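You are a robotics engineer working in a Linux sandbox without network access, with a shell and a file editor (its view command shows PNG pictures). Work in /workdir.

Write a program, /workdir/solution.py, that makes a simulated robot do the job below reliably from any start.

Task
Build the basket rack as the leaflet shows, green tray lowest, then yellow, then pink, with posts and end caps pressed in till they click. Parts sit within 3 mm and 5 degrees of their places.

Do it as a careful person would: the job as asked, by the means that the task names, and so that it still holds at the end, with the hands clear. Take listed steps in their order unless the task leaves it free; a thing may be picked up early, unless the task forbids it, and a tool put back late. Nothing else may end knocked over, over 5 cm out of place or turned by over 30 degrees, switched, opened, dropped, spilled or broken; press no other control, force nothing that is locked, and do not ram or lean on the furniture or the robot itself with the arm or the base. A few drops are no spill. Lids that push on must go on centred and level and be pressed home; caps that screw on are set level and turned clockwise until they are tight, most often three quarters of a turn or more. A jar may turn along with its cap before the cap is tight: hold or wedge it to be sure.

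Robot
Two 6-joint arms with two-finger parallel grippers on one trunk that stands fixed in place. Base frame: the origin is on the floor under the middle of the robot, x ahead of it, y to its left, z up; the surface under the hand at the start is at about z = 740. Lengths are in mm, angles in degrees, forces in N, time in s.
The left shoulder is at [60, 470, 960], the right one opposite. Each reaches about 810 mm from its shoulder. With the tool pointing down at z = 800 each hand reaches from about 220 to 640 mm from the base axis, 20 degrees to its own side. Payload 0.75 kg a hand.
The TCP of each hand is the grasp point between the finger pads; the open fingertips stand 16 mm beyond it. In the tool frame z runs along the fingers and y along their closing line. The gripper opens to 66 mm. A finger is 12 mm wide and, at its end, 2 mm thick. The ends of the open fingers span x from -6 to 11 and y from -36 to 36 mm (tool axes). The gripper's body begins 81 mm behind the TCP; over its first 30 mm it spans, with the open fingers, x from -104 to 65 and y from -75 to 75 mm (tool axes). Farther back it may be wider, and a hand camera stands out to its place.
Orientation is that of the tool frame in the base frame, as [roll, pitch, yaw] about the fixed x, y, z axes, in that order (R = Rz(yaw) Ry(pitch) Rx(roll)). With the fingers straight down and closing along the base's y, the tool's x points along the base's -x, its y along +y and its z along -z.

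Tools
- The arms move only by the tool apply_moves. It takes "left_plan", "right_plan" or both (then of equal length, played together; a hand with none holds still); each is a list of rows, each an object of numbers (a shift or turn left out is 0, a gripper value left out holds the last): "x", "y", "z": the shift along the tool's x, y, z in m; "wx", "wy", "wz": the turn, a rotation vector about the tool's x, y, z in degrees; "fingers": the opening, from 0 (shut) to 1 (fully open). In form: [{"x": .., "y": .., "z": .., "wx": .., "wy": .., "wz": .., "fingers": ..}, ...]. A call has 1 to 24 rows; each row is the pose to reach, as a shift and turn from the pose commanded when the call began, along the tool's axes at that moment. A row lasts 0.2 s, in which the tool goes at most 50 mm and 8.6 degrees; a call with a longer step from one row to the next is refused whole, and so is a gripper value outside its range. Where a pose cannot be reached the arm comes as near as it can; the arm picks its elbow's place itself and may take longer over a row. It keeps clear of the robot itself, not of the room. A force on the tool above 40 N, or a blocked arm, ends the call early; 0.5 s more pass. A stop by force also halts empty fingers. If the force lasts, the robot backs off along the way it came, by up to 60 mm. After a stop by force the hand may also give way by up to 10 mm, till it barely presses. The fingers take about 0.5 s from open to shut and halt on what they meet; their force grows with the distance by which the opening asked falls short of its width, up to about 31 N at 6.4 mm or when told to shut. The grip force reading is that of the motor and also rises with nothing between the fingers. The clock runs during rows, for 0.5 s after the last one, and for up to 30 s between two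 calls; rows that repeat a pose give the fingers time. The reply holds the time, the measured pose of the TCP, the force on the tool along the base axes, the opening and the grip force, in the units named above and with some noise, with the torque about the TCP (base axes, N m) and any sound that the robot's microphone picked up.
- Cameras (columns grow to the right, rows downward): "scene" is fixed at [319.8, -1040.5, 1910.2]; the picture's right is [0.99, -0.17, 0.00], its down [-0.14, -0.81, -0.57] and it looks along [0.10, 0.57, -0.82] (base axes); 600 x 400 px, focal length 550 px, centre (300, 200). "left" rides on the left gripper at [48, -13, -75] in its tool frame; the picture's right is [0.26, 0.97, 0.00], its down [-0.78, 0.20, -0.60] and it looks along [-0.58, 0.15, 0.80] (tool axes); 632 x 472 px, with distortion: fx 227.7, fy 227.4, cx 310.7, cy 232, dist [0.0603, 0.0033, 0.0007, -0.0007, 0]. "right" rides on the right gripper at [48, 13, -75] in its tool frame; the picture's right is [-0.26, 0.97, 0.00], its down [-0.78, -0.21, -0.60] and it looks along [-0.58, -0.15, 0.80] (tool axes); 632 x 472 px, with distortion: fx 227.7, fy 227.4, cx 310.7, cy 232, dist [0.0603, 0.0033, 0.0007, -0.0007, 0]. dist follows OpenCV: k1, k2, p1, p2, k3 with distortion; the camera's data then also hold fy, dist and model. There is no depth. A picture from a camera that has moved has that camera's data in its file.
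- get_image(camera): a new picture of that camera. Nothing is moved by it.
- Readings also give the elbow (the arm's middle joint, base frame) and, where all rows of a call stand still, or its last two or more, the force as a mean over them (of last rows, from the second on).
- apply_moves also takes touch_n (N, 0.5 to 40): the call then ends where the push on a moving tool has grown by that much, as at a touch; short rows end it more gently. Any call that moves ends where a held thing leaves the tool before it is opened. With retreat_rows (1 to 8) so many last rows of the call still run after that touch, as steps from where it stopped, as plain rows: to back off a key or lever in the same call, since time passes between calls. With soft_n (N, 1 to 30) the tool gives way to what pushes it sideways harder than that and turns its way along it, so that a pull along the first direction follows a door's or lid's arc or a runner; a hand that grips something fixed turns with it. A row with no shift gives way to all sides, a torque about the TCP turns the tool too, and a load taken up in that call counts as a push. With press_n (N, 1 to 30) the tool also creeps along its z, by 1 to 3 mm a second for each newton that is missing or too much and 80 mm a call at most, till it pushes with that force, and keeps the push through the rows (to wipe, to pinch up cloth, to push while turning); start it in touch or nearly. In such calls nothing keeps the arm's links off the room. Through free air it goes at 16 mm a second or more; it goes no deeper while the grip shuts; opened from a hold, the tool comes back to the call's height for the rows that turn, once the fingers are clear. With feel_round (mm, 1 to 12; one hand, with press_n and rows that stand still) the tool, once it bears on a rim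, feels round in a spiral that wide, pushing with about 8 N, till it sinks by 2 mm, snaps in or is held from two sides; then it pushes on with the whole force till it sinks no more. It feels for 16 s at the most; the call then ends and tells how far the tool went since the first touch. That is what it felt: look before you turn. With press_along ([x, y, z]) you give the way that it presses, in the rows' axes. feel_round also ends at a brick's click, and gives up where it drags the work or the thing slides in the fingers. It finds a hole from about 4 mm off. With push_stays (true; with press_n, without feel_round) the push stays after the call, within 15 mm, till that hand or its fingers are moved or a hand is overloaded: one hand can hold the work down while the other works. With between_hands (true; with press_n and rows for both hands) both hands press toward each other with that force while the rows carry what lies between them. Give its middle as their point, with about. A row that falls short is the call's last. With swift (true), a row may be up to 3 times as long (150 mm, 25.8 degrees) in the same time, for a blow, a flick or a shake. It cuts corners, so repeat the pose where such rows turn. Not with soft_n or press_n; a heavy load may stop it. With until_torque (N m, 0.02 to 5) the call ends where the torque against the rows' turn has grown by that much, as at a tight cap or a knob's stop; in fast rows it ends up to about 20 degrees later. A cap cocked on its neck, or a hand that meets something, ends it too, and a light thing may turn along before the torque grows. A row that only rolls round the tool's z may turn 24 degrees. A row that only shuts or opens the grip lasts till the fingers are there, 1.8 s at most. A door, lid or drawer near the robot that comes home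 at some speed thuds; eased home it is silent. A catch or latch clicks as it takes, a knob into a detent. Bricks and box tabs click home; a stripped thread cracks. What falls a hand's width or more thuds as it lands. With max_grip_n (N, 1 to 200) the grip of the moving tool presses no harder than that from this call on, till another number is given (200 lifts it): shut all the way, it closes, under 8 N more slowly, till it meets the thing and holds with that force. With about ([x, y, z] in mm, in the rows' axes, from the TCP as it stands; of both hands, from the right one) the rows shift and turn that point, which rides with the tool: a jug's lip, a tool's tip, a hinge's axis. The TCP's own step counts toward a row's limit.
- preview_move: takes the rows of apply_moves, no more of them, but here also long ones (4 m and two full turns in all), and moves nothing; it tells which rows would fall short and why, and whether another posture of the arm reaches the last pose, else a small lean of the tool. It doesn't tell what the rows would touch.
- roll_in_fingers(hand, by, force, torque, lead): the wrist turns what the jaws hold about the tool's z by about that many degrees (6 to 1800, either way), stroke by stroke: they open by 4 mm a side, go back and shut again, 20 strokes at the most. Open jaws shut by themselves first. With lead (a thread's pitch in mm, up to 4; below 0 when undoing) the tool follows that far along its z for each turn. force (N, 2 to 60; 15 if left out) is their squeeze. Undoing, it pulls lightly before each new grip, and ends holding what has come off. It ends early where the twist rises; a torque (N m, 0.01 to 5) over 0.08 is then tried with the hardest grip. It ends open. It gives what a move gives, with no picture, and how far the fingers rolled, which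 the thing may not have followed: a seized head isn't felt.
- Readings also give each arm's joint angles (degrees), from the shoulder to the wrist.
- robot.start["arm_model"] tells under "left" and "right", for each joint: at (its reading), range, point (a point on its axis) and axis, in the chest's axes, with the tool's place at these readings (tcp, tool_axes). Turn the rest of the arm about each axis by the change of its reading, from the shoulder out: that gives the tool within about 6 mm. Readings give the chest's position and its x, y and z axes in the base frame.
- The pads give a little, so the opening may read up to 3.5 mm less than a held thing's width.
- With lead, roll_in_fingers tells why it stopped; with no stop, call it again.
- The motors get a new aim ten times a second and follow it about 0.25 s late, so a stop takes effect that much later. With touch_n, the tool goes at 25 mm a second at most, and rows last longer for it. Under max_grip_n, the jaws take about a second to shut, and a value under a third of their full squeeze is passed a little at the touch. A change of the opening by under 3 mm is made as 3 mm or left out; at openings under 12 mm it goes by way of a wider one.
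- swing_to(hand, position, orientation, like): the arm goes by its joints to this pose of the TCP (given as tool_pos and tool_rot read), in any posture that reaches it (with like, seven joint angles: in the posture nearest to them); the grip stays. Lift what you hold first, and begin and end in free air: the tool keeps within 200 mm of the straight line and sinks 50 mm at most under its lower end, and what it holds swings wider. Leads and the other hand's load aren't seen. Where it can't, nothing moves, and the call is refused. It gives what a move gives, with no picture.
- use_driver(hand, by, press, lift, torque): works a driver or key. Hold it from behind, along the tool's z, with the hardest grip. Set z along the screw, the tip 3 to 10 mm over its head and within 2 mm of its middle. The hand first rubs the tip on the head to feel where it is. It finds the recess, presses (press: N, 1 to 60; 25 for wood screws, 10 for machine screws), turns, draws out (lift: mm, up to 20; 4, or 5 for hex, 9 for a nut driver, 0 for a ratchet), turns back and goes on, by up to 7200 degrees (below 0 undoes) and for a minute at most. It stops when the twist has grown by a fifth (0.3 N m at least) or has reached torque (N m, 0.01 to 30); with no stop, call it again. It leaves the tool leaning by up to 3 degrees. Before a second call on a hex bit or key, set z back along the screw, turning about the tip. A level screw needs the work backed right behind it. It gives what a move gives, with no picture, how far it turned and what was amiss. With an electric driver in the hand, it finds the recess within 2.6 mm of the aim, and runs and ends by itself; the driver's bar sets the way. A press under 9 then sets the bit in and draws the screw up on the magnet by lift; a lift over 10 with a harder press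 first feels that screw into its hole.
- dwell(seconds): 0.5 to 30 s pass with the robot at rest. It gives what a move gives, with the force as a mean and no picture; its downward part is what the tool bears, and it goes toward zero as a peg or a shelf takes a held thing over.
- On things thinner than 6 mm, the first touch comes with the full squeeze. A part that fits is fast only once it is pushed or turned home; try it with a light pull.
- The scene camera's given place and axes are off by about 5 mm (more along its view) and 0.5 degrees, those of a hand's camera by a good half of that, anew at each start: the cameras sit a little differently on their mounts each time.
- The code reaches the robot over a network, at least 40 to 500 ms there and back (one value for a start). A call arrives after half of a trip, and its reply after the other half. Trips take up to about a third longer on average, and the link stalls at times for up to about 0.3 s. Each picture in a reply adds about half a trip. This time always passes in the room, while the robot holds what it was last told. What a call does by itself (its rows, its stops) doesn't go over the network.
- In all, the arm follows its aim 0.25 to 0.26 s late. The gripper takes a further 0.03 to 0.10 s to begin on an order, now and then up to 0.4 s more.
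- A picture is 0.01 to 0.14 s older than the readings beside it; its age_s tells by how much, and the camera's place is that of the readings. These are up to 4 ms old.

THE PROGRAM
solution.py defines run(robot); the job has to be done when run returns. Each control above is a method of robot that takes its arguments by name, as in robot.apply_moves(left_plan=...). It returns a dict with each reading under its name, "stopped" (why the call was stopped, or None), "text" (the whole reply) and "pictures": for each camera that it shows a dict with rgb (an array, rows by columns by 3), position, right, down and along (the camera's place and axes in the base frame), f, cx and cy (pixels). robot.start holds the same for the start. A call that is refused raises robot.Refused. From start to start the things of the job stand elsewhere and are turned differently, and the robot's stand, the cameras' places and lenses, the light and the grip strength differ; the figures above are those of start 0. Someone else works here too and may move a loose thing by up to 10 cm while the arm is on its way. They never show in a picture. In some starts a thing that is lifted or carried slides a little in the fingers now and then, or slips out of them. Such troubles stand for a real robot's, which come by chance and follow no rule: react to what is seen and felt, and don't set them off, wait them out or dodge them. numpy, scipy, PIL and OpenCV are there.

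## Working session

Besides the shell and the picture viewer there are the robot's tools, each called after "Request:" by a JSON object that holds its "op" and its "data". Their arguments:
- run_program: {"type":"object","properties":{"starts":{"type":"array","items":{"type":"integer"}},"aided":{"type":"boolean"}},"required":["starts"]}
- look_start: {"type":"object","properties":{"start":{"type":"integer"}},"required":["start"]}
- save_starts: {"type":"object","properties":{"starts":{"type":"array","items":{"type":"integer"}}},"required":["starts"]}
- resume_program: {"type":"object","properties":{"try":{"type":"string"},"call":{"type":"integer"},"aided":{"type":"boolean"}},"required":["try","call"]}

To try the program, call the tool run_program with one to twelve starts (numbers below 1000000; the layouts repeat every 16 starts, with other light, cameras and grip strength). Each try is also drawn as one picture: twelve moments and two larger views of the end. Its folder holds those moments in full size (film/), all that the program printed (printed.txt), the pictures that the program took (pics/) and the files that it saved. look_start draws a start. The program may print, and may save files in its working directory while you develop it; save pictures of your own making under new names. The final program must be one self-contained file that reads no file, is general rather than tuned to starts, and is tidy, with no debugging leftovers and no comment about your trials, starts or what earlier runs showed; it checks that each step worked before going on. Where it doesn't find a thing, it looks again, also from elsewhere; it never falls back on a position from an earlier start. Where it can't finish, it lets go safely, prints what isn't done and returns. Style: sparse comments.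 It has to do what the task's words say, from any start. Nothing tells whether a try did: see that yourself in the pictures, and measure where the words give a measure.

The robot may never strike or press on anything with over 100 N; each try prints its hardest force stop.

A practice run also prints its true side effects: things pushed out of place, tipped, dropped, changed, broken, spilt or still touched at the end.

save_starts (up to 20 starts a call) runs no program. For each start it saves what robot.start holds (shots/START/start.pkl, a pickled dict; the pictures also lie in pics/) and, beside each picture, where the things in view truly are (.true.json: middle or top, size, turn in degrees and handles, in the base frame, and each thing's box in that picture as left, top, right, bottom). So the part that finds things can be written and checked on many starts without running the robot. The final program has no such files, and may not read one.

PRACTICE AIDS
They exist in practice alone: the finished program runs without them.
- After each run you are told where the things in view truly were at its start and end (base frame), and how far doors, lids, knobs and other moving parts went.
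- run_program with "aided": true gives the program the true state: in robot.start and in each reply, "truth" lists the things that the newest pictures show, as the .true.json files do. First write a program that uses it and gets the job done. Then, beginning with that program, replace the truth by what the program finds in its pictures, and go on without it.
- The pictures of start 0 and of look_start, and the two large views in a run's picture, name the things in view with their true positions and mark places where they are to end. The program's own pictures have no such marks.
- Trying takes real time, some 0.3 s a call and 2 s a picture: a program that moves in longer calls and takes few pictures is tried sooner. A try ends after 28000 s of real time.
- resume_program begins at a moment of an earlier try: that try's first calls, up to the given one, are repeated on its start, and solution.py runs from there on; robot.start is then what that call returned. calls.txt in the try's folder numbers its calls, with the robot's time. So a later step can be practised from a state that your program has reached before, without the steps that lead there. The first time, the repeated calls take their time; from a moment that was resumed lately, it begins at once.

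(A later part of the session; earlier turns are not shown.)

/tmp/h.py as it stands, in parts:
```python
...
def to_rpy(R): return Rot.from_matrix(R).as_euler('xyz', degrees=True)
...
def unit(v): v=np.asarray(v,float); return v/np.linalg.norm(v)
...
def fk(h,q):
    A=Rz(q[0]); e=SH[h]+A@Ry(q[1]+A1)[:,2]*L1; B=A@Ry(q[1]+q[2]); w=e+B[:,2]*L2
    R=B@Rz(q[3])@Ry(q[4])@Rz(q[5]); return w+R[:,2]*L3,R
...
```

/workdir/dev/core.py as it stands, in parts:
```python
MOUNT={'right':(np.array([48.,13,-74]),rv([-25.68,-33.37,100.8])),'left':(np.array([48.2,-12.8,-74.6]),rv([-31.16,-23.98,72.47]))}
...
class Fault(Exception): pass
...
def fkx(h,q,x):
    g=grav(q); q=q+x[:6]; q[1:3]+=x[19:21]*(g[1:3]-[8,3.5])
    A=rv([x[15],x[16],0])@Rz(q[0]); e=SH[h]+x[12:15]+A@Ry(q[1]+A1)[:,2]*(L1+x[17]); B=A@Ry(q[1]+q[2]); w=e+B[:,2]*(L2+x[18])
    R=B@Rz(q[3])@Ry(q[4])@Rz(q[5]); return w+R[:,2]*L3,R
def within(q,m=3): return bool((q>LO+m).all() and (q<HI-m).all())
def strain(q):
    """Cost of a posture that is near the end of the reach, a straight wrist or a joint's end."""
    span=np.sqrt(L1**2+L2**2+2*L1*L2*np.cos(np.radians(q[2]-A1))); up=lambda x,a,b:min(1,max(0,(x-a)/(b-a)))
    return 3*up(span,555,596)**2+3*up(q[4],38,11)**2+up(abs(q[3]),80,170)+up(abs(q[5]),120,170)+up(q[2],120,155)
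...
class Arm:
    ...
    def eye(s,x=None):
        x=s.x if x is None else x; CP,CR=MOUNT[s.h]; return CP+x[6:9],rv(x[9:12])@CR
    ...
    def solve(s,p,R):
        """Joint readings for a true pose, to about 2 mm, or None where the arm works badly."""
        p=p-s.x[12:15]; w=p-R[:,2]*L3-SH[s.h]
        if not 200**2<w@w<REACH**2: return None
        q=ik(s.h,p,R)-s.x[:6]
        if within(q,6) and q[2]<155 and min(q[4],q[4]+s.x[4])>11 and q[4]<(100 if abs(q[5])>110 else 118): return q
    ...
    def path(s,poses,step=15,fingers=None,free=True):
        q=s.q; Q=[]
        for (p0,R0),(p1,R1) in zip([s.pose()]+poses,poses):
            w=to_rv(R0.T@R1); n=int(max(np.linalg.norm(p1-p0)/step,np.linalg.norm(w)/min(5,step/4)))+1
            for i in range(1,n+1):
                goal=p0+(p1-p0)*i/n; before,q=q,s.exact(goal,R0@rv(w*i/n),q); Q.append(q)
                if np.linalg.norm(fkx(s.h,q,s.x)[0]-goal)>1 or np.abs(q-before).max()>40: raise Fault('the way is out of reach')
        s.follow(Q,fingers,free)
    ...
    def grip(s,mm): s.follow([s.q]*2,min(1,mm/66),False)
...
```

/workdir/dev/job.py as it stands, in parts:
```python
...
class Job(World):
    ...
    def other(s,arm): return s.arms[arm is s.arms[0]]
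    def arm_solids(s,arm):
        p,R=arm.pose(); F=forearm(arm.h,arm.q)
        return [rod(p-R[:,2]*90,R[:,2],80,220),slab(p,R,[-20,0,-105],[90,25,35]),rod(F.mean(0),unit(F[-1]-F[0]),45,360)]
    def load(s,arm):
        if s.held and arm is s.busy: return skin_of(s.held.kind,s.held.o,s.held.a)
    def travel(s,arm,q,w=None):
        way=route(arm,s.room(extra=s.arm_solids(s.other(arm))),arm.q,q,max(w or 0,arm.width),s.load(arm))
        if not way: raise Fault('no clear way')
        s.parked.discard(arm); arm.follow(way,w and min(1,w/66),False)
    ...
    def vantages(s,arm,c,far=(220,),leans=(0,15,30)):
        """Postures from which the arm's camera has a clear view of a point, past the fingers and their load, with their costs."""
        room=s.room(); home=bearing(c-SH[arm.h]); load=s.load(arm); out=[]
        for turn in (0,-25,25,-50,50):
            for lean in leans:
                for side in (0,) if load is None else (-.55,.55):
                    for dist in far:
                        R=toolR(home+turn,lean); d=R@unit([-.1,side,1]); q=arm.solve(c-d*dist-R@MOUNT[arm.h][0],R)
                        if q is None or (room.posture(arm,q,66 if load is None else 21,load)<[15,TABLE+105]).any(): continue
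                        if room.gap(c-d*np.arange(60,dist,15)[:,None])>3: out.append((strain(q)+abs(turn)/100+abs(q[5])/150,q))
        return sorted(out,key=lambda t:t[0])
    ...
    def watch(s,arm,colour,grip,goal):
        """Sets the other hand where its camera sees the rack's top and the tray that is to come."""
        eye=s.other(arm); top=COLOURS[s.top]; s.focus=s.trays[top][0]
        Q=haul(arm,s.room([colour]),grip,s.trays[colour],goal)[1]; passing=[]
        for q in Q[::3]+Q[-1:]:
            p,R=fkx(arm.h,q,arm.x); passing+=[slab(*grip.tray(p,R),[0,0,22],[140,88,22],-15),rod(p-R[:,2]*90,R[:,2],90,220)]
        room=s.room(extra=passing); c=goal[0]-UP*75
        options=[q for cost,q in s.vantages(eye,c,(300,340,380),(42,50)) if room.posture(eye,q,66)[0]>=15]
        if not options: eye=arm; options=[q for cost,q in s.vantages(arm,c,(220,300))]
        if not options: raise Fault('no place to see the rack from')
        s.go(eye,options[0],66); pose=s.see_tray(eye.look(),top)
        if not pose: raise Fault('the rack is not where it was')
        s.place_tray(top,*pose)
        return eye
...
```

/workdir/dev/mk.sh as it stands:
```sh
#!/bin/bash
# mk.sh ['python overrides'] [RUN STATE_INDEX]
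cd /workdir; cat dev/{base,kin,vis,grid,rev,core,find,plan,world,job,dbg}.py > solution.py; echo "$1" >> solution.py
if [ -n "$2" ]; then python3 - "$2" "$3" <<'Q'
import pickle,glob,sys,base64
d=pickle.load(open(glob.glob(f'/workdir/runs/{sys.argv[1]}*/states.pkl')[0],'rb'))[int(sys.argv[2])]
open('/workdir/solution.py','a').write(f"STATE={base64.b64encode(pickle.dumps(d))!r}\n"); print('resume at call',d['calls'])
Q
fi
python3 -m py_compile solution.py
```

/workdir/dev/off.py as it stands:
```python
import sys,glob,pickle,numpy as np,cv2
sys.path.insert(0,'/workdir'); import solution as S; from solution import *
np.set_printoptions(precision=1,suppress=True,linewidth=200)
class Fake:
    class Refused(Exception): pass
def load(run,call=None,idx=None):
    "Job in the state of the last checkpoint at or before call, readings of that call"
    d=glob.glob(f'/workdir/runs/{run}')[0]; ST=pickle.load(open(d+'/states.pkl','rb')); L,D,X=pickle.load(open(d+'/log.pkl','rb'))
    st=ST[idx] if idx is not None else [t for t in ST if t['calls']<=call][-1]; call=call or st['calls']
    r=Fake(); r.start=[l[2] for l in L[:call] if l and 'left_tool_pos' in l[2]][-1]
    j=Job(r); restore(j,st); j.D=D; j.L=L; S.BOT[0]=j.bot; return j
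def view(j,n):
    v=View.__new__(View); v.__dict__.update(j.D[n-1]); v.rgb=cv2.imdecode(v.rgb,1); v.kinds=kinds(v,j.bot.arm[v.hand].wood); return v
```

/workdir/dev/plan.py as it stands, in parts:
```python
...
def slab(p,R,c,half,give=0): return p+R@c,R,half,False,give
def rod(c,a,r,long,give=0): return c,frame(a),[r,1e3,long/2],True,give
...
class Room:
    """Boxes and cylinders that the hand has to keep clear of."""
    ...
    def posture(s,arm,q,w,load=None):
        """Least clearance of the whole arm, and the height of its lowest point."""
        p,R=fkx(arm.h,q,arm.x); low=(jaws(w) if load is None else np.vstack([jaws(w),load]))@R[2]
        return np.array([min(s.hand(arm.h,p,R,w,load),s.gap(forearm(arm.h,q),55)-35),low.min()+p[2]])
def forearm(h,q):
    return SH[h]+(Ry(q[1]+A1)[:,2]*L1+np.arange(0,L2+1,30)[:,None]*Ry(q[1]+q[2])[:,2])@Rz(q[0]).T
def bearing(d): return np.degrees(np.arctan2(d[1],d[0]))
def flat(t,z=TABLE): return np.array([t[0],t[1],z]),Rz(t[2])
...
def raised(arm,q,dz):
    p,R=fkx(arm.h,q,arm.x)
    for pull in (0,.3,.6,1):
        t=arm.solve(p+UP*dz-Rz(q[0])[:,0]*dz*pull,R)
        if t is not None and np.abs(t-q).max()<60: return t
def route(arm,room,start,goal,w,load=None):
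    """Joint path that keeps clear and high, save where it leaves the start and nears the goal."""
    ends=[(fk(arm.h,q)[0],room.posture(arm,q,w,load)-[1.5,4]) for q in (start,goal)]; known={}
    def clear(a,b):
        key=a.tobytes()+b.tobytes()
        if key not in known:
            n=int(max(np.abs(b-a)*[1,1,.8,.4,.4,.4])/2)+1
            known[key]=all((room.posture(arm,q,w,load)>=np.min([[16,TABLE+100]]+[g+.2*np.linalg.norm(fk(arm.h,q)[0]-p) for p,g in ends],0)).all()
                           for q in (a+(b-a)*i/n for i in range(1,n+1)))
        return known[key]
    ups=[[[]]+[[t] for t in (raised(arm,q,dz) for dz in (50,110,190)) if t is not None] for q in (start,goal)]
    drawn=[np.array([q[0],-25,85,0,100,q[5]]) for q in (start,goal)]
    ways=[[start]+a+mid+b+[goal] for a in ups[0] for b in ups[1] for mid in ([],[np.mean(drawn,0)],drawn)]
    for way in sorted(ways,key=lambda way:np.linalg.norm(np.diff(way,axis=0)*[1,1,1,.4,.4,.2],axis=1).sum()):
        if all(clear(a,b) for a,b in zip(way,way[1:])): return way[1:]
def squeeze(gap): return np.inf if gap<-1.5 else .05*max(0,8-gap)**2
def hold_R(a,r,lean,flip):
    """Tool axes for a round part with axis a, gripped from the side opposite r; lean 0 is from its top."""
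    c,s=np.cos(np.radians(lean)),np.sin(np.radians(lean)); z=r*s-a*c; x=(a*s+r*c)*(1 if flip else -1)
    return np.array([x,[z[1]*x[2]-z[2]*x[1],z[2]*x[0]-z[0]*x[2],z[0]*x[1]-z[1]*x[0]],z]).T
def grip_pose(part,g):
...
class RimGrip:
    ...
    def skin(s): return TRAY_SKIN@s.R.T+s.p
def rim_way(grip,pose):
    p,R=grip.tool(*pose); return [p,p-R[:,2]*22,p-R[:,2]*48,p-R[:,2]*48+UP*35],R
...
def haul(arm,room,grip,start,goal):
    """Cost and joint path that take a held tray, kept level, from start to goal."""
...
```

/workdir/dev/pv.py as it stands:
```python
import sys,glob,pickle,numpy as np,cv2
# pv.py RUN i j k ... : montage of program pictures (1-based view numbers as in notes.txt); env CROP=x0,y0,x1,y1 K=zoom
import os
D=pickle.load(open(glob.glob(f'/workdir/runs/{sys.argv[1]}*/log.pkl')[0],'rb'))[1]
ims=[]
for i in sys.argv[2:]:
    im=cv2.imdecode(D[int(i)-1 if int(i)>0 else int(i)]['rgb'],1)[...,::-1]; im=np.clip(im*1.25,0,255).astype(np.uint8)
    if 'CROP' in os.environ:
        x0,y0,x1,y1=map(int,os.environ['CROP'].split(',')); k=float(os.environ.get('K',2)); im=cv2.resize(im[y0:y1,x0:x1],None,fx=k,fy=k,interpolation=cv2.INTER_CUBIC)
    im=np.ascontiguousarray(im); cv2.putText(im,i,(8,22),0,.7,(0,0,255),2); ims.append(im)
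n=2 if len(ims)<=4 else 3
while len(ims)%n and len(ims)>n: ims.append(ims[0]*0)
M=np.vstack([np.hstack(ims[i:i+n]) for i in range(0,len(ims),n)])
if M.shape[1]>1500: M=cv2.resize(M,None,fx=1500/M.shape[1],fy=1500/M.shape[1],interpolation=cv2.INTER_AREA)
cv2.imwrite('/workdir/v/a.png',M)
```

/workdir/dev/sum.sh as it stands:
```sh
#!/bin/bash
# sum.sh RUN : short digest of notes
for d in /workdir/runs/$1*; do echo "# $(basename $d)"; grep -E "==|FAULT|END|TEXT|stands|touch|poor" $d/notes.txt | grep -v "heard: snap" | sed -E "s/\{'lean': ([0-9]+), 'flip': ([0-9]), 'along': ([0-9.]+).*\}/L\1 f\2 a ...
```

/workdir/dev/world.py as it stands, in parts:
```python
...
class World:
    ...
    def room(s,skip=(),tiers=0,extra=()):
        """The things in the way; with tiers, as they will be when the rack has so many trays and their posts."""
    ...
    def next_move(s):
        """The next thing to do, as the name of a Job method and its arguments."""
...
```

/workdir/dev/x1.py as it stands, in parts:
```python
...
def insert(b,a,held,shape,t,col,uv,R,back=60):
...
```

```bash
cd /workdir && python3 - <<'E'
import sys; sys.path.insert(0,'dev'); from ed import *
cut('job',"    def arm_solids(s,arm):","    def load(","")
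sub('plan',"def bearing(d)",'''def arm_solids(arm,q):
    p,R=fkx(arm.h,q,arm.x); F=forearm(arm.h,q)
    return [rod(p-R[:,2]*20,R[:,2],56,76),rod(p-R[:,2]*130,R[:,2],80,145),slab(p,R,[-20,0,-105],[90,25,35]),rod(F.mean(0),unit(F[-1]-F[0]),45,360)]
def bearing(d)''')
sub('job',"    def load(s,arm):","    def other_solids(s,arm): return arm_solids(s.other(arm),s.other(arm).q)\n    def load(s,arm):")
sub('job',"s.arm_solids(s.other(arm))","s.other_solids(arm)",9)
cut('job',"        Q=haul(arm,s.room([colour]),grip,s.trays[colour],goal)[1]; passing","        if not options: raise Fault('no place to see",'''        Q=haul(arm,s.room([colour]),grip,s.trays[colour],goal)[1]; c=goal[0]-UP*75; skin=grip.skin()
        aside=lambda room:all(room.posture(arm,q,12,skin)[0]>=20 for q in Q[::-2])
        options=[q for cost,q in s.vantages(eye,c,(300,340,380,420),(42,50,58)) if aside(Room(arm_solids(eye,q)))]
        if not options: eye=arm; options=[q for cost,q in s.vantages(arm,c,(220,300))]
''')
cut('plan',"    ups=[[[]]+","def squeeze(",'''    ups=[[[]]+[[t] for t in (raised(arm,q,dz) for dz in (50,110,190)) if t is not None] for q in (start,goal)]
    drawn=[np.array([q[0],-25,85,0,100,q[5]]) for q in (start,goal)]; dice=np.random.default_rng(0)
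    for _ in range(4):
        ways=[[start]+a+mid+b+[goal] for a in ups[0] for b in ups[1] for mid in ([],[np.mean(drawn,0)],drawn)]
        for way in sorted(ways,key=lambda way:np.linalg.norm(np.diff(way,axis=0)*[1,1,1,.4,.4,.2],axis=1).sum()):
            if all(clear(a,b) for a,b in zip(way,way[1:])): return way[1:]
        for up,q in zip(ups,(start,goal)):
            aside=(q+dice.normal(0,1,6)*[10,10,12,15,15,15]-[0,12,0,0,0,0] for _ in range(60))
            up+=[[t] for t in aside if within(t,6) and t[2]<155 and t[4]>11 and (clear(q,t) if q is start else clear(t,q))][:3]
''')
E
dev/mk.sh 'MAXF=6'; cat > /tmp/a.py <<'E'
sys_path=__import__('sys').path.insert(0,'/workdir/dev')
from off import *
import time
for run,call in (('024_start7',366),('024_start2',396),('024_start5',365),('024_start5',197),('023_start2',194)):
    j=load(run,call); _,colour,arm,grip,goal=j.next_move(); eye=j.other(arm); s=j
    Q=haul(arm,s.room([colour]),grip,s.trays[colour],goal)[1]; c=goal[0]-UP*75; skin=grip.skin()
    aside=lambda room:all(room.posture(arm,q,12,skin)[0]>=20 for q in Q[::-2])
    V=s.vantages(eye,c,(300,340,380,420),(42,50,58)); O=[(cost,q) for cost,q in V if aside(Room(arm_solids(eye,q)))]
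    print(colour,len(V),len(O))
    for cost,q in O[:3]: p,R=fk(eye.h,q); print('  ',round(cost,2),p,to_rpy(R),round(np.linalg.norm(p+R@MOUNT[eye.h][0]-c)))
j=load('024_start2',373); m=j.next_move(); _,colour,arm,grip,goal=m; way,R=rim_way(grip,j.trays[colour]); q=arm.solve(way[3],R)
t=time.time(); print(np.array(route(arm,j.room(),arm.q,q,32)),time.time()-t)
E
python3 /tmp/a.py
```

```text
pink 46 39
   0.04 [ 440.4  116.9 1118.8] [-178.3   40.8  135. ] 339
   0.04 [ 418.7  136.8 1145.8] [-178.3   40.8  134.7] 379
   0.04 [ 397.   156.6 1172.9] [-178.3   40.8  134.4] 419
pink 40 34
   0.01 [ 463.1  102.5 1123.9] [-176.1   41.9  139.8] 340
   0.01 [ 441.3  122.4 1150.8] [-176.1   41.9  139.6] 380
   0.01 [ 419.4  142.4 1177.7] [-176.2   42.   139.4] 420
pink 44 37
   0.0 [ 406.9  143.3 1179. ] [-178.8   42.6  138. ] 417
   0.0 [ 427.8  122.3 1152. ] [-178.8   42.6  137.9] 377
   0.0 [ 448.7  101.4 1124.9] [-178.8   42.6  137.9] 337
yellow 54 51
   0.03 [ 402.6 -174.3 1066.1] [-175.3   40.9 -132.8] 421
   0.05 [ 424.  -153.4 1039.3] [-175.3   40.9 -132.6] 381
   0.18 [ 445.4 -132.6 1012.6] [-175.4   40.9 -132.4] 341
yellow 53 50
   0.02 [ 415.6 -171.9 1065.9] [-179.1   41.9 -138. ] 420
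   0.07 [ 437.6 -151.8 1039. ] [-179.1   41.9 -138. ] 380
   0.21 [ 459.6 -131.8 1012.2] [-179.1   41.9 -137.9] 340
[[  1.9  47.8  62.6 107.7 111.6  62.4]
 [  7.6  40.5  57.8  -9.7  76.8   4. ]
 [  7.6  43.1  63.3 -10.1  69.    5.2]] 0.19428420066833496
```

```bash
cd /workdir && python3 - <<'E'
import sys; sys.path.insert(0,'dev'); from ed import *
sub('job',"out.append((strain(q)+abs(turn)/100+abs(q[5])/150,q))","out.append((strain(q)+abs(turn)/100+abs(q[5])/150+(dist-far[0])/200,q))")
E
dev/mk.sh 'MAXF=6'
```

```text
(no output)
```

Request:
{"op": "run_program", "data": {"starts": [1,3,4,6,8,9,10,11]}}

```text
start 1: the program did not end by itself; ended at 595 s after 342 calls; force stops 0; side effects: none; picture: runs/025_start1/film.png
truly, at the start (base frame, mm): basket tray middle [542.0, -198.0, 762.0], turned -93.0 degrees; basket tray middle [611.0, 129.0, 762.0], turned -73.0 degrees; basket tray middle [511.0, -537.0, 762.0], turned -90.0 degrees; rack post middle [350.0, 87.0, 751.0], turned 87.0 degrees; rack post middle [362.0, -33.0, 786.0], turned -90.0 degrees; rack post middle [362.0, -88.0, 786.0], turned -90.0 degrees; rack post middle [353.0, -201.0, 750.0], turned -114.0 degrees; rack post middle [350.0, -233.0, 750.0], turned 86.0 degrees; rack post middle [362.0, -333.0, 786.0], turned -90.0 degrees; rack post middle [362.0, -388.0, 786.0], turned -90.0 degrees; rack post middle [362.0, -443.0, 786.0], turned -90.0 degrees; end cap middle [448.0, 115.0, 750.0], turned -87.0 degrees; end cap middle [457.0, 69.0, 750.0], turned -102.0 degrees; end cap middle [299.0, -371.0, 750.0], turned 66.0 degrees; end cap middle [365.0, -593.0, 750.0], turned 103.0 degrees; leaflet middle [786.0, -278.0, 873.0], turned -99.0 degrees
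truly, at the end (base frame, mm): basket tray middle [511.0, -110.0, 762.0], turned -90.0 degrees; basket tray middle [511.0, -111.0, 872.0], turned -90.0 degrees; basket tray middle [511.0, -537.0, 762.0], turned -90.0 degrees; rack post middle [350.0, 87.0, 751.0], turned 87.0 degrees; rack post middle [586.0, 15.0, 820.0], turned -110.0 degrees; rack post middle [438.0, 16.0, 820.0], turned 15.0 degrees; rack post middle [438.0, 16.0, 930.0], turned 81.0 degrees; rack post middle [350.0, -233.0, 750.0], turned 86.0 degrees; rack post middle [586.0, 15.0, 930.0], turned -149.0 degrees; rack post middle [437.0, -236.0, 820.0], turned -130.0 degrees; rack post middle [584.0, -237.0, 820.0], turned -125.0 degrees; end cap middle [448.0, 115.0, 750.0], turned -87.0 degrees; end cap middle [457.0, 69.0, 750.0], turned -102.0 degrees; end cap middle [299.0, -371.0, 750.0], turned 66.0 degrees; end cap middle [365.0, -593.0, 750.0], turned 103.0 degrees
256/61 FAULT out of reach
298/70 FAULT out of reach
310/74 FAULT out of reach
322/78 FAULT out of reach
334/82 FAULT out of reach

start 3: the simulator could not run this start; take another

start 4: the program ran to its end; ended at 827 s after 446 calls; force stops 3, the hardest at 42 N; side effects: none; picture: runs/025_start4/film.png
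truly, at the start (base frame, mm): basket tray middle [610.0, -161.0, 762.0], turned -85.0 degrees; basket tray middle [617.0, 178.0, 762.0], turned -82.0 degrees; basket tray middle [631.0, -549.0, 762.0], turned 95.0 degrees; rack post middle [483.0, 65.0, 751.0], turned 89.0 degrees; rack post middle [412.0, 18.0, 786.0], turned -90.0 degrees; rack post middle [412.0, -37.0, 786.0], turned -90.0 degrees; rack post middle [468.0, -182.0, 751.0], turned -93.0 degrees; rack post middle [415.0, -139.0, 750.0], turned -106.0 degrees; rack post middle [359.0, -248.0, 751.0], turned 65.0 degrees; rack post middle [412.0, -337.0, 786.0], turned -90.0 degrees; rack post middle [445.0, -463.0, 751.0], turned 27.0 degrees; end cap middle [370.0, 142.0, 750.0], turned -80.0 degrees; end cap middle [438.0, 147.0, 750.0], turned -99.0 degrees; end cap middle [452.0, -575.0, 750.0], turned -51.0 degrees; end cap middle [374.0, -619.0, 750.0], turned -81.0 degrees
truly, at the end (base frame, mm): basket tray middle [577.0, -17.0, 762.0], turned -89.0 degrees; basket tray middle [577.0, -17.0, 872.0], turned -89.0 degrees; basket tray middle [631.0, -549.0, 762.0], turned 95.0 degrees; rack post middle [481.0, 65.0, 751.0], turned 178.0 degrees; rack post middle [500.0, 107.0, 820.0], turned -82.0 degrees; rack post middle [653.0, -142.0, 820.0], turned -170.0 degrees; rack post middle [500.0, 111.0, 937.0], turned 158.0 degrees; rack post middle [648.0, 111.0, 930.0], turned -170.0 degrees; rack post middle [506.0, -145.0, 820.0], turned 48.0 degrees; rack post middle [653.0, -142.0, 930.0], turned -171.0 degrees; end cap middle [370.0, 142.0, 750.0], turned -80.0 degrees; end cap middle [438.0, 147.0, 750.0], turned -99.0 degrees; end cap middle [452.0, -575.0, 750.0], turned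 -51.0 degrees; end cap middle [374.0, -619.0, 750.0], turned -81.0 degrees
67/24 FAULT the grip missed the rim
312/81 FAULT the grip missed
446/99 END seated 7 top 1 faults 2 t 826.5 cpu 205

start 6: the program ran to its end; ended at 1207 s after 728 calls; force stops 2, the hardest at 42 N; side effects: none; picture: runs/025_start6/film.png
truly, at the start (base frame, mm): basket tray middle [580.0, -165.0, 762.0], turned -88.0 degrees; basket tray middle [568.0, 170.0, 762.0], turned -87.0 degrees; basket tray middle [599.0, -487.0, 762.0], turned -95.0 degrees; rack post middle [360.0, 156.0, 751.0], turned -144.0 degrees; rack post middle [412.0, 17.0, 786.0], turned -90.0 degrees; rack post middle [412.0, -38.0, 786.0], turned -90.0 degrees; rack post middle [403.0, -137.0, 750.0], turned -103.0 degrees; rack post middle [452.0, -213.0, 751.0], turned 92.0 degrees; rack post middle [412.0, -283.0, 786.0], turned -90.0 degrees; rack post middle [412.0, -338.0, 786.0], turned -90.0 degrees; rack post middle [460.0, -517.0, 751.0], turned 72.0 degrees; end cap middle [435.0, 260.0, 750.0], turned -91.0 degrees; end cap middle [447.0, 146.0, 750.0], turned -99.0 degrees; end cap middle [337.0, -333.0, 750.0], turned -175.0 degrees; end cap middle [392.0, -574.0, 750.0], turned -48.0 degrees
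truly, at the end (base frame, mm): basket tray middle [559.0, -27.0, 762.0], turned -92.0 degrees; basket tray middle [558.0, -27.0, 872.0], turned -92.0 degrees; basket tray middle [558.0, -27.0, 982.0], turned -93.0 degrees; rack post middle [637.0, 96.0, 820.0], turned 108.0 degrees; rack post middle [637.0, 96.0, 930.0], turned -131.0 degrees; rack post middle [627.0, -156.0, 820.0], turned 161.0 degrees; rack post middle [626.0, -156.0, 930.0], turned -171.0 degrees; rack post middle [480.0, -150.0, 820.0], turned -103.0 degrees; rack post middle [385.0, 241.0, 751.0], turned 40.0 degrees; end cap middle [638.0, 96.0, 1008.0], turned -21.0 degrees; end cap middle [490.0, 102.0, 1009.0], turned 12.0 degrees; end cap middle [627.0, -156.0, 1008.0], turned -104.0 degrees
45/21 FAULT the tray is not where it was
363/97 FAULT the part does not enter the socket
414/108 FAULT the part does not enter the socket
728/162 END seated 12 top 2 faults 3 t 1206.6 cpu 231

start 8: the simulator could not run this start; take another

start 9: the program ran to its end; ended at 788 s after 363 calls; force stops 0; side effects: rk post is still touched; picture: runs/025_start9/film.png
truly, at the start (base frame, mm): basket tray middle [606.0, -157.0, 762.0], turned -93.0 degrees; basket tray middle [583.0, 190.0, 762.0], turned -83.0 degrees; basket tray middle [751.0, -516.0, 762.0], turned -79.0 degrees; rack post middle [336.0, 132.0, 751.0], turned -83.0 degrees; rack post middle [412.0, 18.0, 786.0], turned -90.0 degrees; rack post middle [412.0, -37.0, 786.0], turned -90.0 degrees; rack post middle [420.0, -128.0, 754.0], turned -173.0 degrees; rack post middle [407.0, -164.0, 750.0], turned 124.0 degrees; rack post middle [412.0, -282.0, 786.0], turned -90.0 degrees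; rack post middle [412.0, -337.0, 786.0], turned -90.0 degrees; rack post middle [522.0, -360.0, 751.0], turned -146.0 degrees; end cap middle [397.0, 204.0, 750.0], turned -94.0 degrees; end cap middle [447.0, 172.0, 750.0], turned -100.0 degrees; end cap middle [347.0, -429.0, 750.0], turned -88.0 degrees; end cap middle [400.0, -496.0, 750.0], turned 27.0 degrees
truly, at the end (base frame, mm): basket tray middle [382.0, 93.0, 836.0], turned -94.0 degrees; basket tray middle [501.0, 83.0, 836.0], turned -97.0 degrees; basket tray middle [751.0, -516.0, 762.0], turned -79.0 degrees; rack post middle [572.0, 196.0, 752.0], turned 72.0 degrees; rack post middle [448.0, 209.0, 753.0], turned -94.0 degrees; rack post middle [449.0, 220.0, 900.0], turned -94.0 degrees; rack post middle [430.0, -42.0, 772.0], turned -94.0 degrees; rack post middle [414.0, -174.0, 751.0], turned 122.0 degrees; rack post middle [540.0, -54.0, 770.0], turned -85.0 degrees; rack post middle [431.0, -31.0, 919.0], turned -94.0 degrees; rack post middle [576.0, 206.0, 900.0], turned -97.0 degrees; end cap middle [450.0, 230.0, 750.0], turned -107.0 degrees; end cap middle [347.0, -429.0, 750.0], turned -88.0 degrees; end cap middle [400.0, -496.0, 750.0], turned 27.0 degrees; leaflet middle [847.0, -82.0, 873.0], turned -81.0 degrees
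67/24 FAULT the grip missed the rim
318/78 FAULT the part is not where it was
337/83 FAULT no clear way
340/84 FAULT the part has left the fingers
350/88 FAULT the part is not where it was
363/92 FAULT the part is not where it was
363/92 END seated 7 top 1 faults 6 t 787.0 cpu 203

start 10: the program ran to its end; ended at 941 s after 462 calls; force stops 0; side effects: none; picture: runs/025_start10/film.png
truly, at the start (base frame, mm): basket tray middle [571.0, -171.0, 762.0], turned -92.0 degrees; basket tray middle [572.0, 155.0, 762.0], turned -90.0 degrees; basket tray middle [619.0, -510.0, 762.0], turned -81.0 degrees; rack post middle [411.0, 127.0, 751.0], turned 84.0 degrees; rack post middle [412.0, 17.0, 786.0], turned -90.0 degrees; rack post middle [412.0, -38.0, 786.0], turned -90.0 degrees; rack post middle [444.0, -175.0, 751.0], turned 98.0 degrees; rack post middle [412.0, -228.0, 786.0], turned -90.0 degrees; rack post middle [412.0, -283.0, 786.0], turned -90.0 degrees; rack post middle [412.0, -338.0, 786.0], turned -90.0 degrees; rack post middle [437.0, -423.0, 754.0], turned -69.0 degrees; end cap middle [432.0, 192.0, 750.0], turned -110.0 degrees; end cap middle [429.0, 147.0, 750.0], turned 82.0 degrees; end cap middle [345.0, -397.0, 750.0], turned 161.0 degrees; end cap middle [458.0, -469.0, 750.0], turned -15.0 degrees
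truly, at the end (base frame, mm): basket tray middle [568.0, -31.0, 762.0], turned -91.0 degrees; basket tray middle [568.0, -30.0, 872.0], turned -91.0 degrees; basket tray middle [567.0, -30.0, 982.0], turned -91.0 degrees; rack post middle [496.0, 96.0, 820.0], turned -80.0 degrees; rack post middle [492.0, -155.0, 930.0], turned -91.0 degrees; rack post middle [640.0, -157.0, 930.0], turned -171.0 degrees; rack post middle [493.0, -156.0, 820.0], turned -101.0 degrees; rack post middle [640.0, -158.0, 820.0], turned -121.0 degrees; rack post middle [496.0, 97.0, 930.0], turned -90.0 degrees; end cap middle [643.0, 95.0, 1008.0], turned -24.0 degrees; end cap middle [495.0, 97.0, 1008.0], turned -174.0 degrees; end cap middle [491.0, -155.0, 1008.0], turned 55.0 degrees; end cap middle [639.0, -158.0, 1008.0], turned -74.0 degrees
462/106 END seated 12 top 2 faults 0 t 941.1 cpu 210

start 11: the program did not end by itself; ended at 417 s after 256 calls; force stops 0; side effects: rk mid is still touched; picture: runs/025_start11/film.png
truly, at the start (base frame, mm): basket tray middle [581.0, -170.0, 762.0], turned -93.0 degrees; basket tray middle [603.0, 199.0, 762.0], turned -84.0 degrees; basket tray middle [564.0, -490.0, 762.0], turned -92.0 degrees; rack post middle [441.0, 115.0, 750.0], turned 87.0 degrees; rack post middle [455.0, 37.0, 751.0], turned 86.0 degrees; rack post middle [412.0, -37.0, 786.0], turned -90.0 degrees; rack post middle [447.0, -97.0, 751.0], turned -103.0 degrees; rack post middle [381.0, -168.0, 751.0], turned 55.0 degrees; rack post middle [412.0, -282.0, 786.0], turned -90.0 degrees; rack post middle [412.0, -337.0, 786.0], turned -90.0 degrees; rack post middle [412.0, -392.0, 786.0], turned -90.0 degrees; end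 cap middle [351.0, 124.0, 750.0], turned -91.0 degrees; end cap middle [393.0, 167.0, 750.0], turned -100.0 degrees; end cap middle [351.0, -471.0, 750.0], turned 102.0 degrees; end cap middle [379.0, -602.0, 750.0], turned 166.0 degrees
truly, at the end (base frame, mm): basket tray middle [588.0, -19.0, 762.0], turned -87.0 degrees; basket tray middle [587.0, -20.0, 883.0], turned -87.0 degrees; basket tray middle [564.0, -490.0, 762.0], turned -92.0 degrees; rack post middle [654.0, 111.0, 820.0], turned 87.0 degrees; rack post middle [506.0, 103.0, 820.0], turned 69.0 degrees; rack post middle [412.0, -37.0, 786.0], turned -90.0 degrees; rack post middle [447.0, -97.0, 751.0], turned -103.0 degrees; rack post middle [381.0, -168.0, 751.0], turned 55.0 degrees; rack post middle [412.0, -282.0, 786.0], turned -90.0 degrees; rack post middle [521.0, -149.0, 820.0], turned -116.0 degrees; rack post middle [669.0, -140.0, 820.0], turned -130.0 degrees; end cap middle [351.0, 124.0, 750.0], turned -91.0 degrees; end cap middle [393.0, 167.0, 750.0], turned -100.0 degrees; end cap middle [351.0, -471.0, 750.0], turned 102.0 degrees; end cap middle [379.0, -602.0, 750.0], turned 166.0 degrees; leaflet middle [812.0, -204.0, 873.0], turned -97.0 degrees
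76/27 FAULT the part is not where it was
152/43 FAULT the socket is not where it was
```

```bash
cd /workdir; tail -3 runs/025_start1/printed.txt runs/025_start11/printed.txt | cut -c1-200; ls runs/025_start1 runs/025_start3 2>&1 | tr '\n' ' '; free -m | head -2; dev/sum.sh 025_start4 100;  dev/sum.sh 025_start9 100
```

```text
runs/025_start1: calls.txt film film.png pics printed.txt solution.py  runs/025_start3: pics printed.txt solution.py                total        used        free      shared  buff/cache   available
Mem:            3984         353        3505          13         349        3630
# 025_start4
41/19 == tray yellow left drag [134 -0. 44] [616 284. 740.]
57/22 == tray green right drag [-134 40. 44] [590. -10. 740.]
67/24 FAULT the grip missed the rim
75/27 == tray green right drag [-134 40. 44] [590. -10. 740.]
91/30 == fetch right post [468 -182 750] [0. 1. 0.] L68 f0 a44 0
118/35 == fetch left post [411 17 785.] [0. -0. 1.] L45 f0 a68 2
151/40 == fetch left post [411 -37 785] [-0. -0. 1.] L45 f0 a68 3
176/44 == fetch right post [413 -338 784] [0. -0. 1.] L45 f0 a68 1
202/48 == tray yellow left [134 -0. 44] [581 -10 882]
254/69 == relay right post [360 -249 751.] [-0 -0 0.] L90 f0 a58 left
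273/74 == fetch left post [349 -0 749] [0 1. 0.] L60 f0 a58 2
300/79 == fetch right post [730 -267 788] [-0. 0. 1.] L45 f0 a68 0
312/81 FAULT the grip missed
320/84 == fetch right post [447 -464 750] [-0 -0 -0.] L60 f0 a58 0
347/89 == fetch right post [415 -139 750] [1. -0 0.] L90 f0 a44 3
349/90 == fetch right post [417 -139 749] [-1. 0 0] L68 f0 a58 3
367/95 held poor 0 0
373/96 held poor 0 0
387/97 stands [-1 0 -7] [-0 -1] 0
394/97 touch [0 1 9] [0 -1 8]
401/97 TEXT stopped in row 2 (right hand): the force on the tool passed its limit at 42 N (the readi
407/98 stands [-1 0 -7] [-0 -1] 0
413/98 touch [0 0 4.] [0 0 6.]
420/98 TEXT stopped in row 2 (right hand): the force on the tool passed its limit at 40 N (the readi
426/99 stands [-1 0 -7] [0 1] 0
433/99 touch [1 0 3] [0 -0 5]
440/99 TEXT stopped in row 2 (right hand): the force on the tool passed its limit at 40 N (the readi
446/99 END seated 7 top 1 faults 2 t 826 cpu 205
# 025_start9
41/19 == tray yellow left drag [134 -0. 44] [584. 279. 740.]
55/22 == tray green right drag [-134 40. 44] [570. -20. 740.]
67/24 FAULT the grip missed the rim
75/27 == tray green right drag [-134 40. 44] [570. -20. 740.]
90/30 == fetch left post [411 17 785] [0. -0. 1.] L45 f0 a68 2
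116/34 == fetch right post [418 -128 753] [0 0 0] L90 f0 a70 0
145/39 == fetch left post [410 -37 785] [-0. 0. 1.] L45 f0 a68 3
173/43 == fetch right post [409 -338 784] [-0. 0. 1.] L45 f0 a68 1
202/48 == tray yellow left [134 -0. 44] [566 -22 882]
238/62 == fetch left post [335 132 750] [-0 1. -0.] L60 f0 a58 2
264/67 == fetch right post [410 -282 785] [0. -0. 1.] L45 f0 a68 0
291/72 == fetch right post [518 -361 751] [0 0 0.] L68 f0 a44 3
315/77 == fetch right post [405 -164 750.] [-0 -0 0.] L60 f0 a58 1
318/78 FAULT the part is not where it was
327/81 == fetch right post [498 -152 786] [0. 0. 1.] L55 f0 a60 1
337/83 FAULT no clear way
340/84 FAULT the part has left the fingers
348/87 == relay right post [453 -95. 750] [1. -0. 0.] L112 f1 a30 right
350/88 FAULT the part is not where it was
359/91 == relay right post [436 -54 751] [1. -0 -0.] L112 f1 a58 right
363/92 FAULT the part is not where it was
363/92 END seated 7 top 1 faults 6 t 787 cpu 203tail: option used in invalid context -- 3
```

```bash
cd /workdir && for s in 1 11 3; do tail -n 2 runs/025_start$s/printed.txt | cut -c1-200; done; awk -F/ '$1>=291 && $1<=337' runs/025_start9/notes.txt | cut -c1-130; echo;  awk -F/ '$1>=347 && $1<=394' runs/025_start4/notes.txt | cut -c1-130; grep -A3 "^5[57]/22" runs/025_start4/notes.txt | cut -c1-100; python3 dev/pv.py 025_start9 74 75 76 77 78 79
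```

```text
322/78 FAULT out of reach
334/82 FAULT out of reach
76/27 FAULT the part is not where it was
152/43 FAULT the socket is not where it was
291/72 == fetch right post [518.9 -361.3 751.2] [0.8 0.6 0.] {'lean': 68, 'flip': 0, 'along': 44, 'deep': 8.5, 'w': 34, 'aside': 0
293/73 part [0.3 0.1 -0.3] 0.99
295/74 part [0.1 0. 0.1] 0.99
298/74 grip [-1.2 -0.1 -0.4] 19.6 20
301/75 held [-0.7 0.4 -1.5] 0.6 0.97 0.98
301/75 grid y 80 12 24 0.6
305/76 held [0.1 0. -0.1] 0.3 0.93 0.98
305/76 grid yellow None
305/76 ring [-0.1 0.6 0.4] 0.76 60
307/77 held [-0.1 -0. 0.8] 0.7 0.87 0.95
307/77 grid yellow None
307/77 ring [0. 1.1 0.2] 0.85 39
309/77 in [0.6 -0.6 2.4] [0.2 0.7 -4.] [0. 1.7 0.5]
311/77 TEXT heard: snap
312/77 press 12 [0.2 -0.5 -2.7] [-2.3 -1.3 15.4]
315/77 == fetch right post [405.9 -164.2 750.] [-0.8 -0.6 0.] {'lean': 60, 'flip': 0, 'along': 58, 'deep': 4.7, 'w': 26, 'aside': 
318/78 part [-1.2 1.6 -0.3] 0.16
318/78 FAULT the part is not where it was
327/81 rescan [405.9 -164.2 750.] 3
327/81 parts 2 4
327/81 == fetch right post [498.1 -152.1 786.5] [0. 0. 1.] {'lean': 55, 'flip': 0, 'along': 60, 'deep': 6, 'w': 34, 'aside': 0} 1
330/82 part [0.8 1.2 0.2] 0.52
332/83 part [-0. 0.1 2.] 0.55
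336/83 grip [0.8 0.9 0.1] 18.9 5.9
337/83 FAULT no clear way

347/89 == fetch right post [415.3 -139.4 750.3] [1. -0.3 0.] {'lean': 90, 'flip': 0, 'along': 44, 'deep': 4.7, 'w': 26, 'aside': 0
349/90 part [2.4 -0.2 -1.1] 0.69 turned
349/90 == fetch right post [417.8 -139.6 749.2] [-1. 0.3 0.1] {'lean': 68, 'flip': 0, 'along': 58, 'deep': 6.5, 'w': 26, 'aside': 
352/91 part [-0.1 0. 1.4] 0.76
354/92 part [-0. 0.1 0.1] 0.77
358/92 grip [-0. -0.9 0.4] 19.4 2.9
361/93 held [-0.7 -0. 2.1] 1.7 0.73 0.6
361/93 grid y 100 13 23 0.8
365/94 held [0.4 0.1 -2.] 2.2 0.68 0.52
365/94 grid yellow None
365/94 ring [0.4 0.3 0.1] 0.65 51
367/95 held poor 0.63 0.44
367/95 held [-4.6 0.4 -5.8] 6.2 0.66 0.59
367/95 grid yellow None
367/95 ring [0. 0.3 0.3] 0.91 53
370/95 in [0.3 0.3 5.] [0.2 0.8 0.8] [-2.2 -3.1 6.5]
373/96 held poor 0.57 0.47
373/96 held [4.9 0. 3.5] 3.0 0.65 0.51
373/96 grid yellow None
373/96 ring [0.4 0.8 0.2] 0.97 32
376/96 in [0.4 0. 4.2] [-0.7 0.8 -5.] [1.5 -0.4 1.8]
383/96 press 28 [0.5 0.4 -1.] [2.2 4.4 34.]
387/97 stands [-1.4 0.2 -7.3] [-0.5 -1.4] 0.88
394/97 touch [0.8 1.3 9.1] [0.4 -1.4 8.5]
57/22 grid y 110 11 4 4.0
57/22 put [614.5 280.8 740.3] [0. -0. 89.5]
57/22 == tray green right drag [-134.7 40. 44.2] [590. -10. 740.]
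60/23 grid g 141 38 0 0.2
62/24 grid g 115 21 0 0.2
67/24 rim [4.3 -1.9 8.5] 0.0 [2.4 1. 2.8]
```

View /workdir/v/a.png

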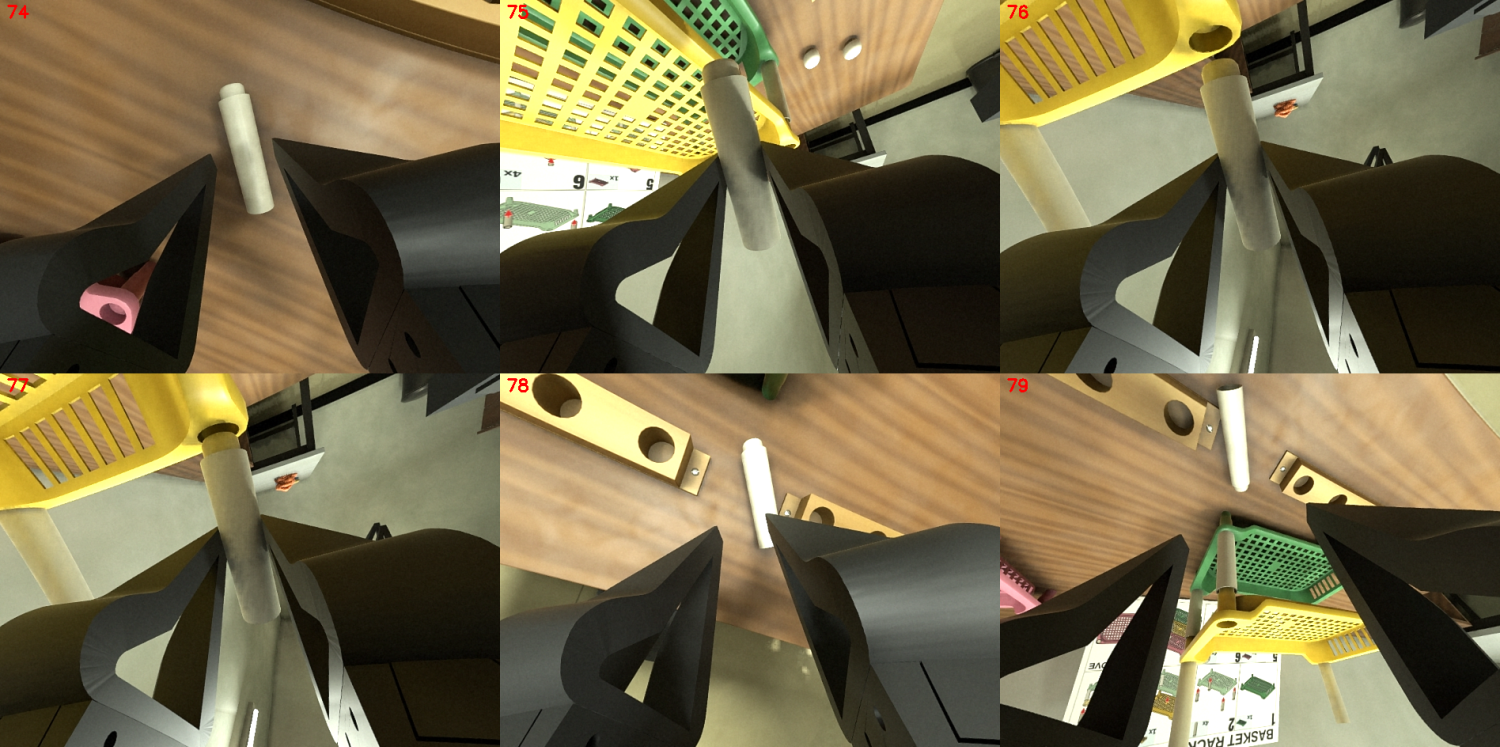

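```bash
cd /workdir && awk -F/ '$1>=290 && $1<=530' runs/025_start6/notes.txt | grep -v -E "grid|ring" | cut -c1-110 | head -70; python3 dev/pv.py 025_start4 90 92 94 96
```

```text
292/84 grip [0.5 -0.2 -0.4] 19.5 20
295/85 held [-0.6 0.3 0.9] 0.1 0.83 0.62
299/86 held [-0.2 -0.1 0.2] 0.1 0.86 0.92
301/87 held [0. 0. -0.1] 0.2 0.87 0.97
303/87 in [0.7 0.1 4.7] [0.2 -1.1 -6.3] [0.2 0.6 1.1]
305/87 TEXT heard: snap
306/87 press 12 [0.1 0.2 -1.9] [0.6 1. 16.4]
309/87 == fetch right post [459.3 -525.6 750.3] [0.3 1. 0.] {'lean': 68, 'flip': 0, 'along': 44, 'deep': 8.5, 
311/88 part [0.3 -0.1 -0.] 0.77
313/89 part [0.1 0.1 0.2] 0.77
317/89 grip [-0.7 -0.6 0.5] 19.5 5.8
320/90 held poor 0.52 0.18
320/90 held [-1.4 0.4 0.8] 1.4 0.67 0.44
324/91 held poor 0.66 0.46
324/91 held [-4.6 0.8 -5.6] 7.3 0.66 0.55
326/92 held [0. -0.2 0.6] 0.6 0.69 0.57
330/92 in [-1.6 0.6 4.3] [-0.1 1.7 0.3] [-1.8 -2.6 3.7]
333/93 held poor 0.66 0.46
333/93 held [3.1 -0.1 1.8] 1.1 0.72 0.55
337/93 in [1.5 -0.6 3.9] [0.5 -0.6 -2.8] [-2.4 -4.4 3.3]
340/94 held poor 0.6 0.33
340/94 held [-3.1 0.1 -2.4] 0.7 0.69 0.58
344/94 in [1.4 0.3 4.4] [1.7 0.8 0.3] [-2.2 -3.4 4.3]
347/95 held [-0.1 -0.2 0.7] 0.7 0.68 0.54
350/95 in [-0.3 -0.5 2.3] [-0.9 0.8 0.4] [-0.8 -2.1 5.8]
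353/96 held [-0. -0. -0.] 0.1 0.68 0.51
356/96 in [-0.6 1.4 4.5] [-0.1 2.1 0.4] [-2.2 -3.2 3.2]
359/97 held poor 0.67 0.48
359/97 held [0.1 -0.1 0.8] 1.1 0.69 0.54
362/97 in [0.9 -1.9 4.3] [1.2 -0.9 0.1] [-2.3 -3.9 4.]
363/97 FAULT the part does not enter the socket
366/98 held poor 0.59 0.52
366/98 held [4.8 -0.6 3.3] 8.1 0.63 0.49
368/99 held poor 0.62 0.36
368/99 held [-4.6 0.7 -4.9] 7.4 0.7 0.57
370/100 held [0.1 0.2 -0.2] 0.5 0.73 0.6
370/100 rescan [559.9 -28.3 859.4] 3
370/100 parts 1 4
372/101 held poor 0.58 0.49
372/101 held [-0. -0.4 -0.8] 1.6 0.59 0.54
376/102 held poor 0.67 0.5
376/102 held [0.5 0.8 -0.4] 5.9 0.66 0.58
378/103 held [-0.3 -0.3 1.2] 2.2 0.66 0.51
382/103 in [-0.7 0.2 3.3] [1.1 1.3 0.8] [-1.1 -3. 4.7]
385/104 held [-0.1 -0.1 0.4] 1.1 0.68 0.55
387/104 in [-0.3 0.5 5.5] [-0. 1.1 0.5] [-0.6 1.5 3.5]
390/105 held [-0.1 -0. 0.1] 0.7 0.7 0.57
394/105 in [1.4 0.7 5.9] [1. 0.6 0.4] [-1.6 -3. 4.4]
397/106 held [-0. -0. 0.] 0.4 0.68 0.51
399/106 in [-0.9 -0.5 3.7] [-0.1 1.6 0.6] [-0.1 1.2 2.4]
402/107 held [-0. -0. -0.] 0.1 0.7 0.55
406/107 in [0.4 0.6 3.9] [1.3 2. 0.6] [-2.4 -2.4 5.4]
409/108 held [-0.1 -0.1 0.3] 0.7 0.71 0.59
413/108 in [-1.2 0.4 9.1] [0.4 0.3 0.4] [-4.1 -4.7 4.9]
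414/108 FAULT the part does not enter the socket
417/109 held poor 0.58 0.57
417/109 held [0.2 -0.3 -0.1] 0.5 0.58 0.57
419/110 held [-0.1 -0.1 0.4] 0.6 0.71 0.56
421/111 held [0.3 0.4 -1.2] 1.3 0.72 0.57
421/111 rescan [559.9 -28.1 860.3] 3
421/111 parts 1 4
423/112 held [-0. -0.3 0.4] 0.5 0.67 0.57
427/113 held [-0.1 0.2 0.1] 0.5 0.72 0.59
429/114 held [-0. -0.1 0.4] 0.6 0.68 0.51
432/114 in [-0.5 0.4 4.6] [0.3 1.6 0.3] [-2.5 -3.8 4.2]
435/115 held [0. 0.1 -0.3] 0.4 0.7 0.56
437/115 in [-0.4 0.7 4.2] [0.3 1.6 0.4] [-2.2 -3.4 4.2]
440/116 held [0. 0. -0.1] 0.3 0.7 0.57
444/116 in [0.9 0.5 5.6] [1.2 2. 0.5] [-0.7 0.9 3.9]
447/117 held [0. 0. -0.2] 0.2 0.7 0.56
```

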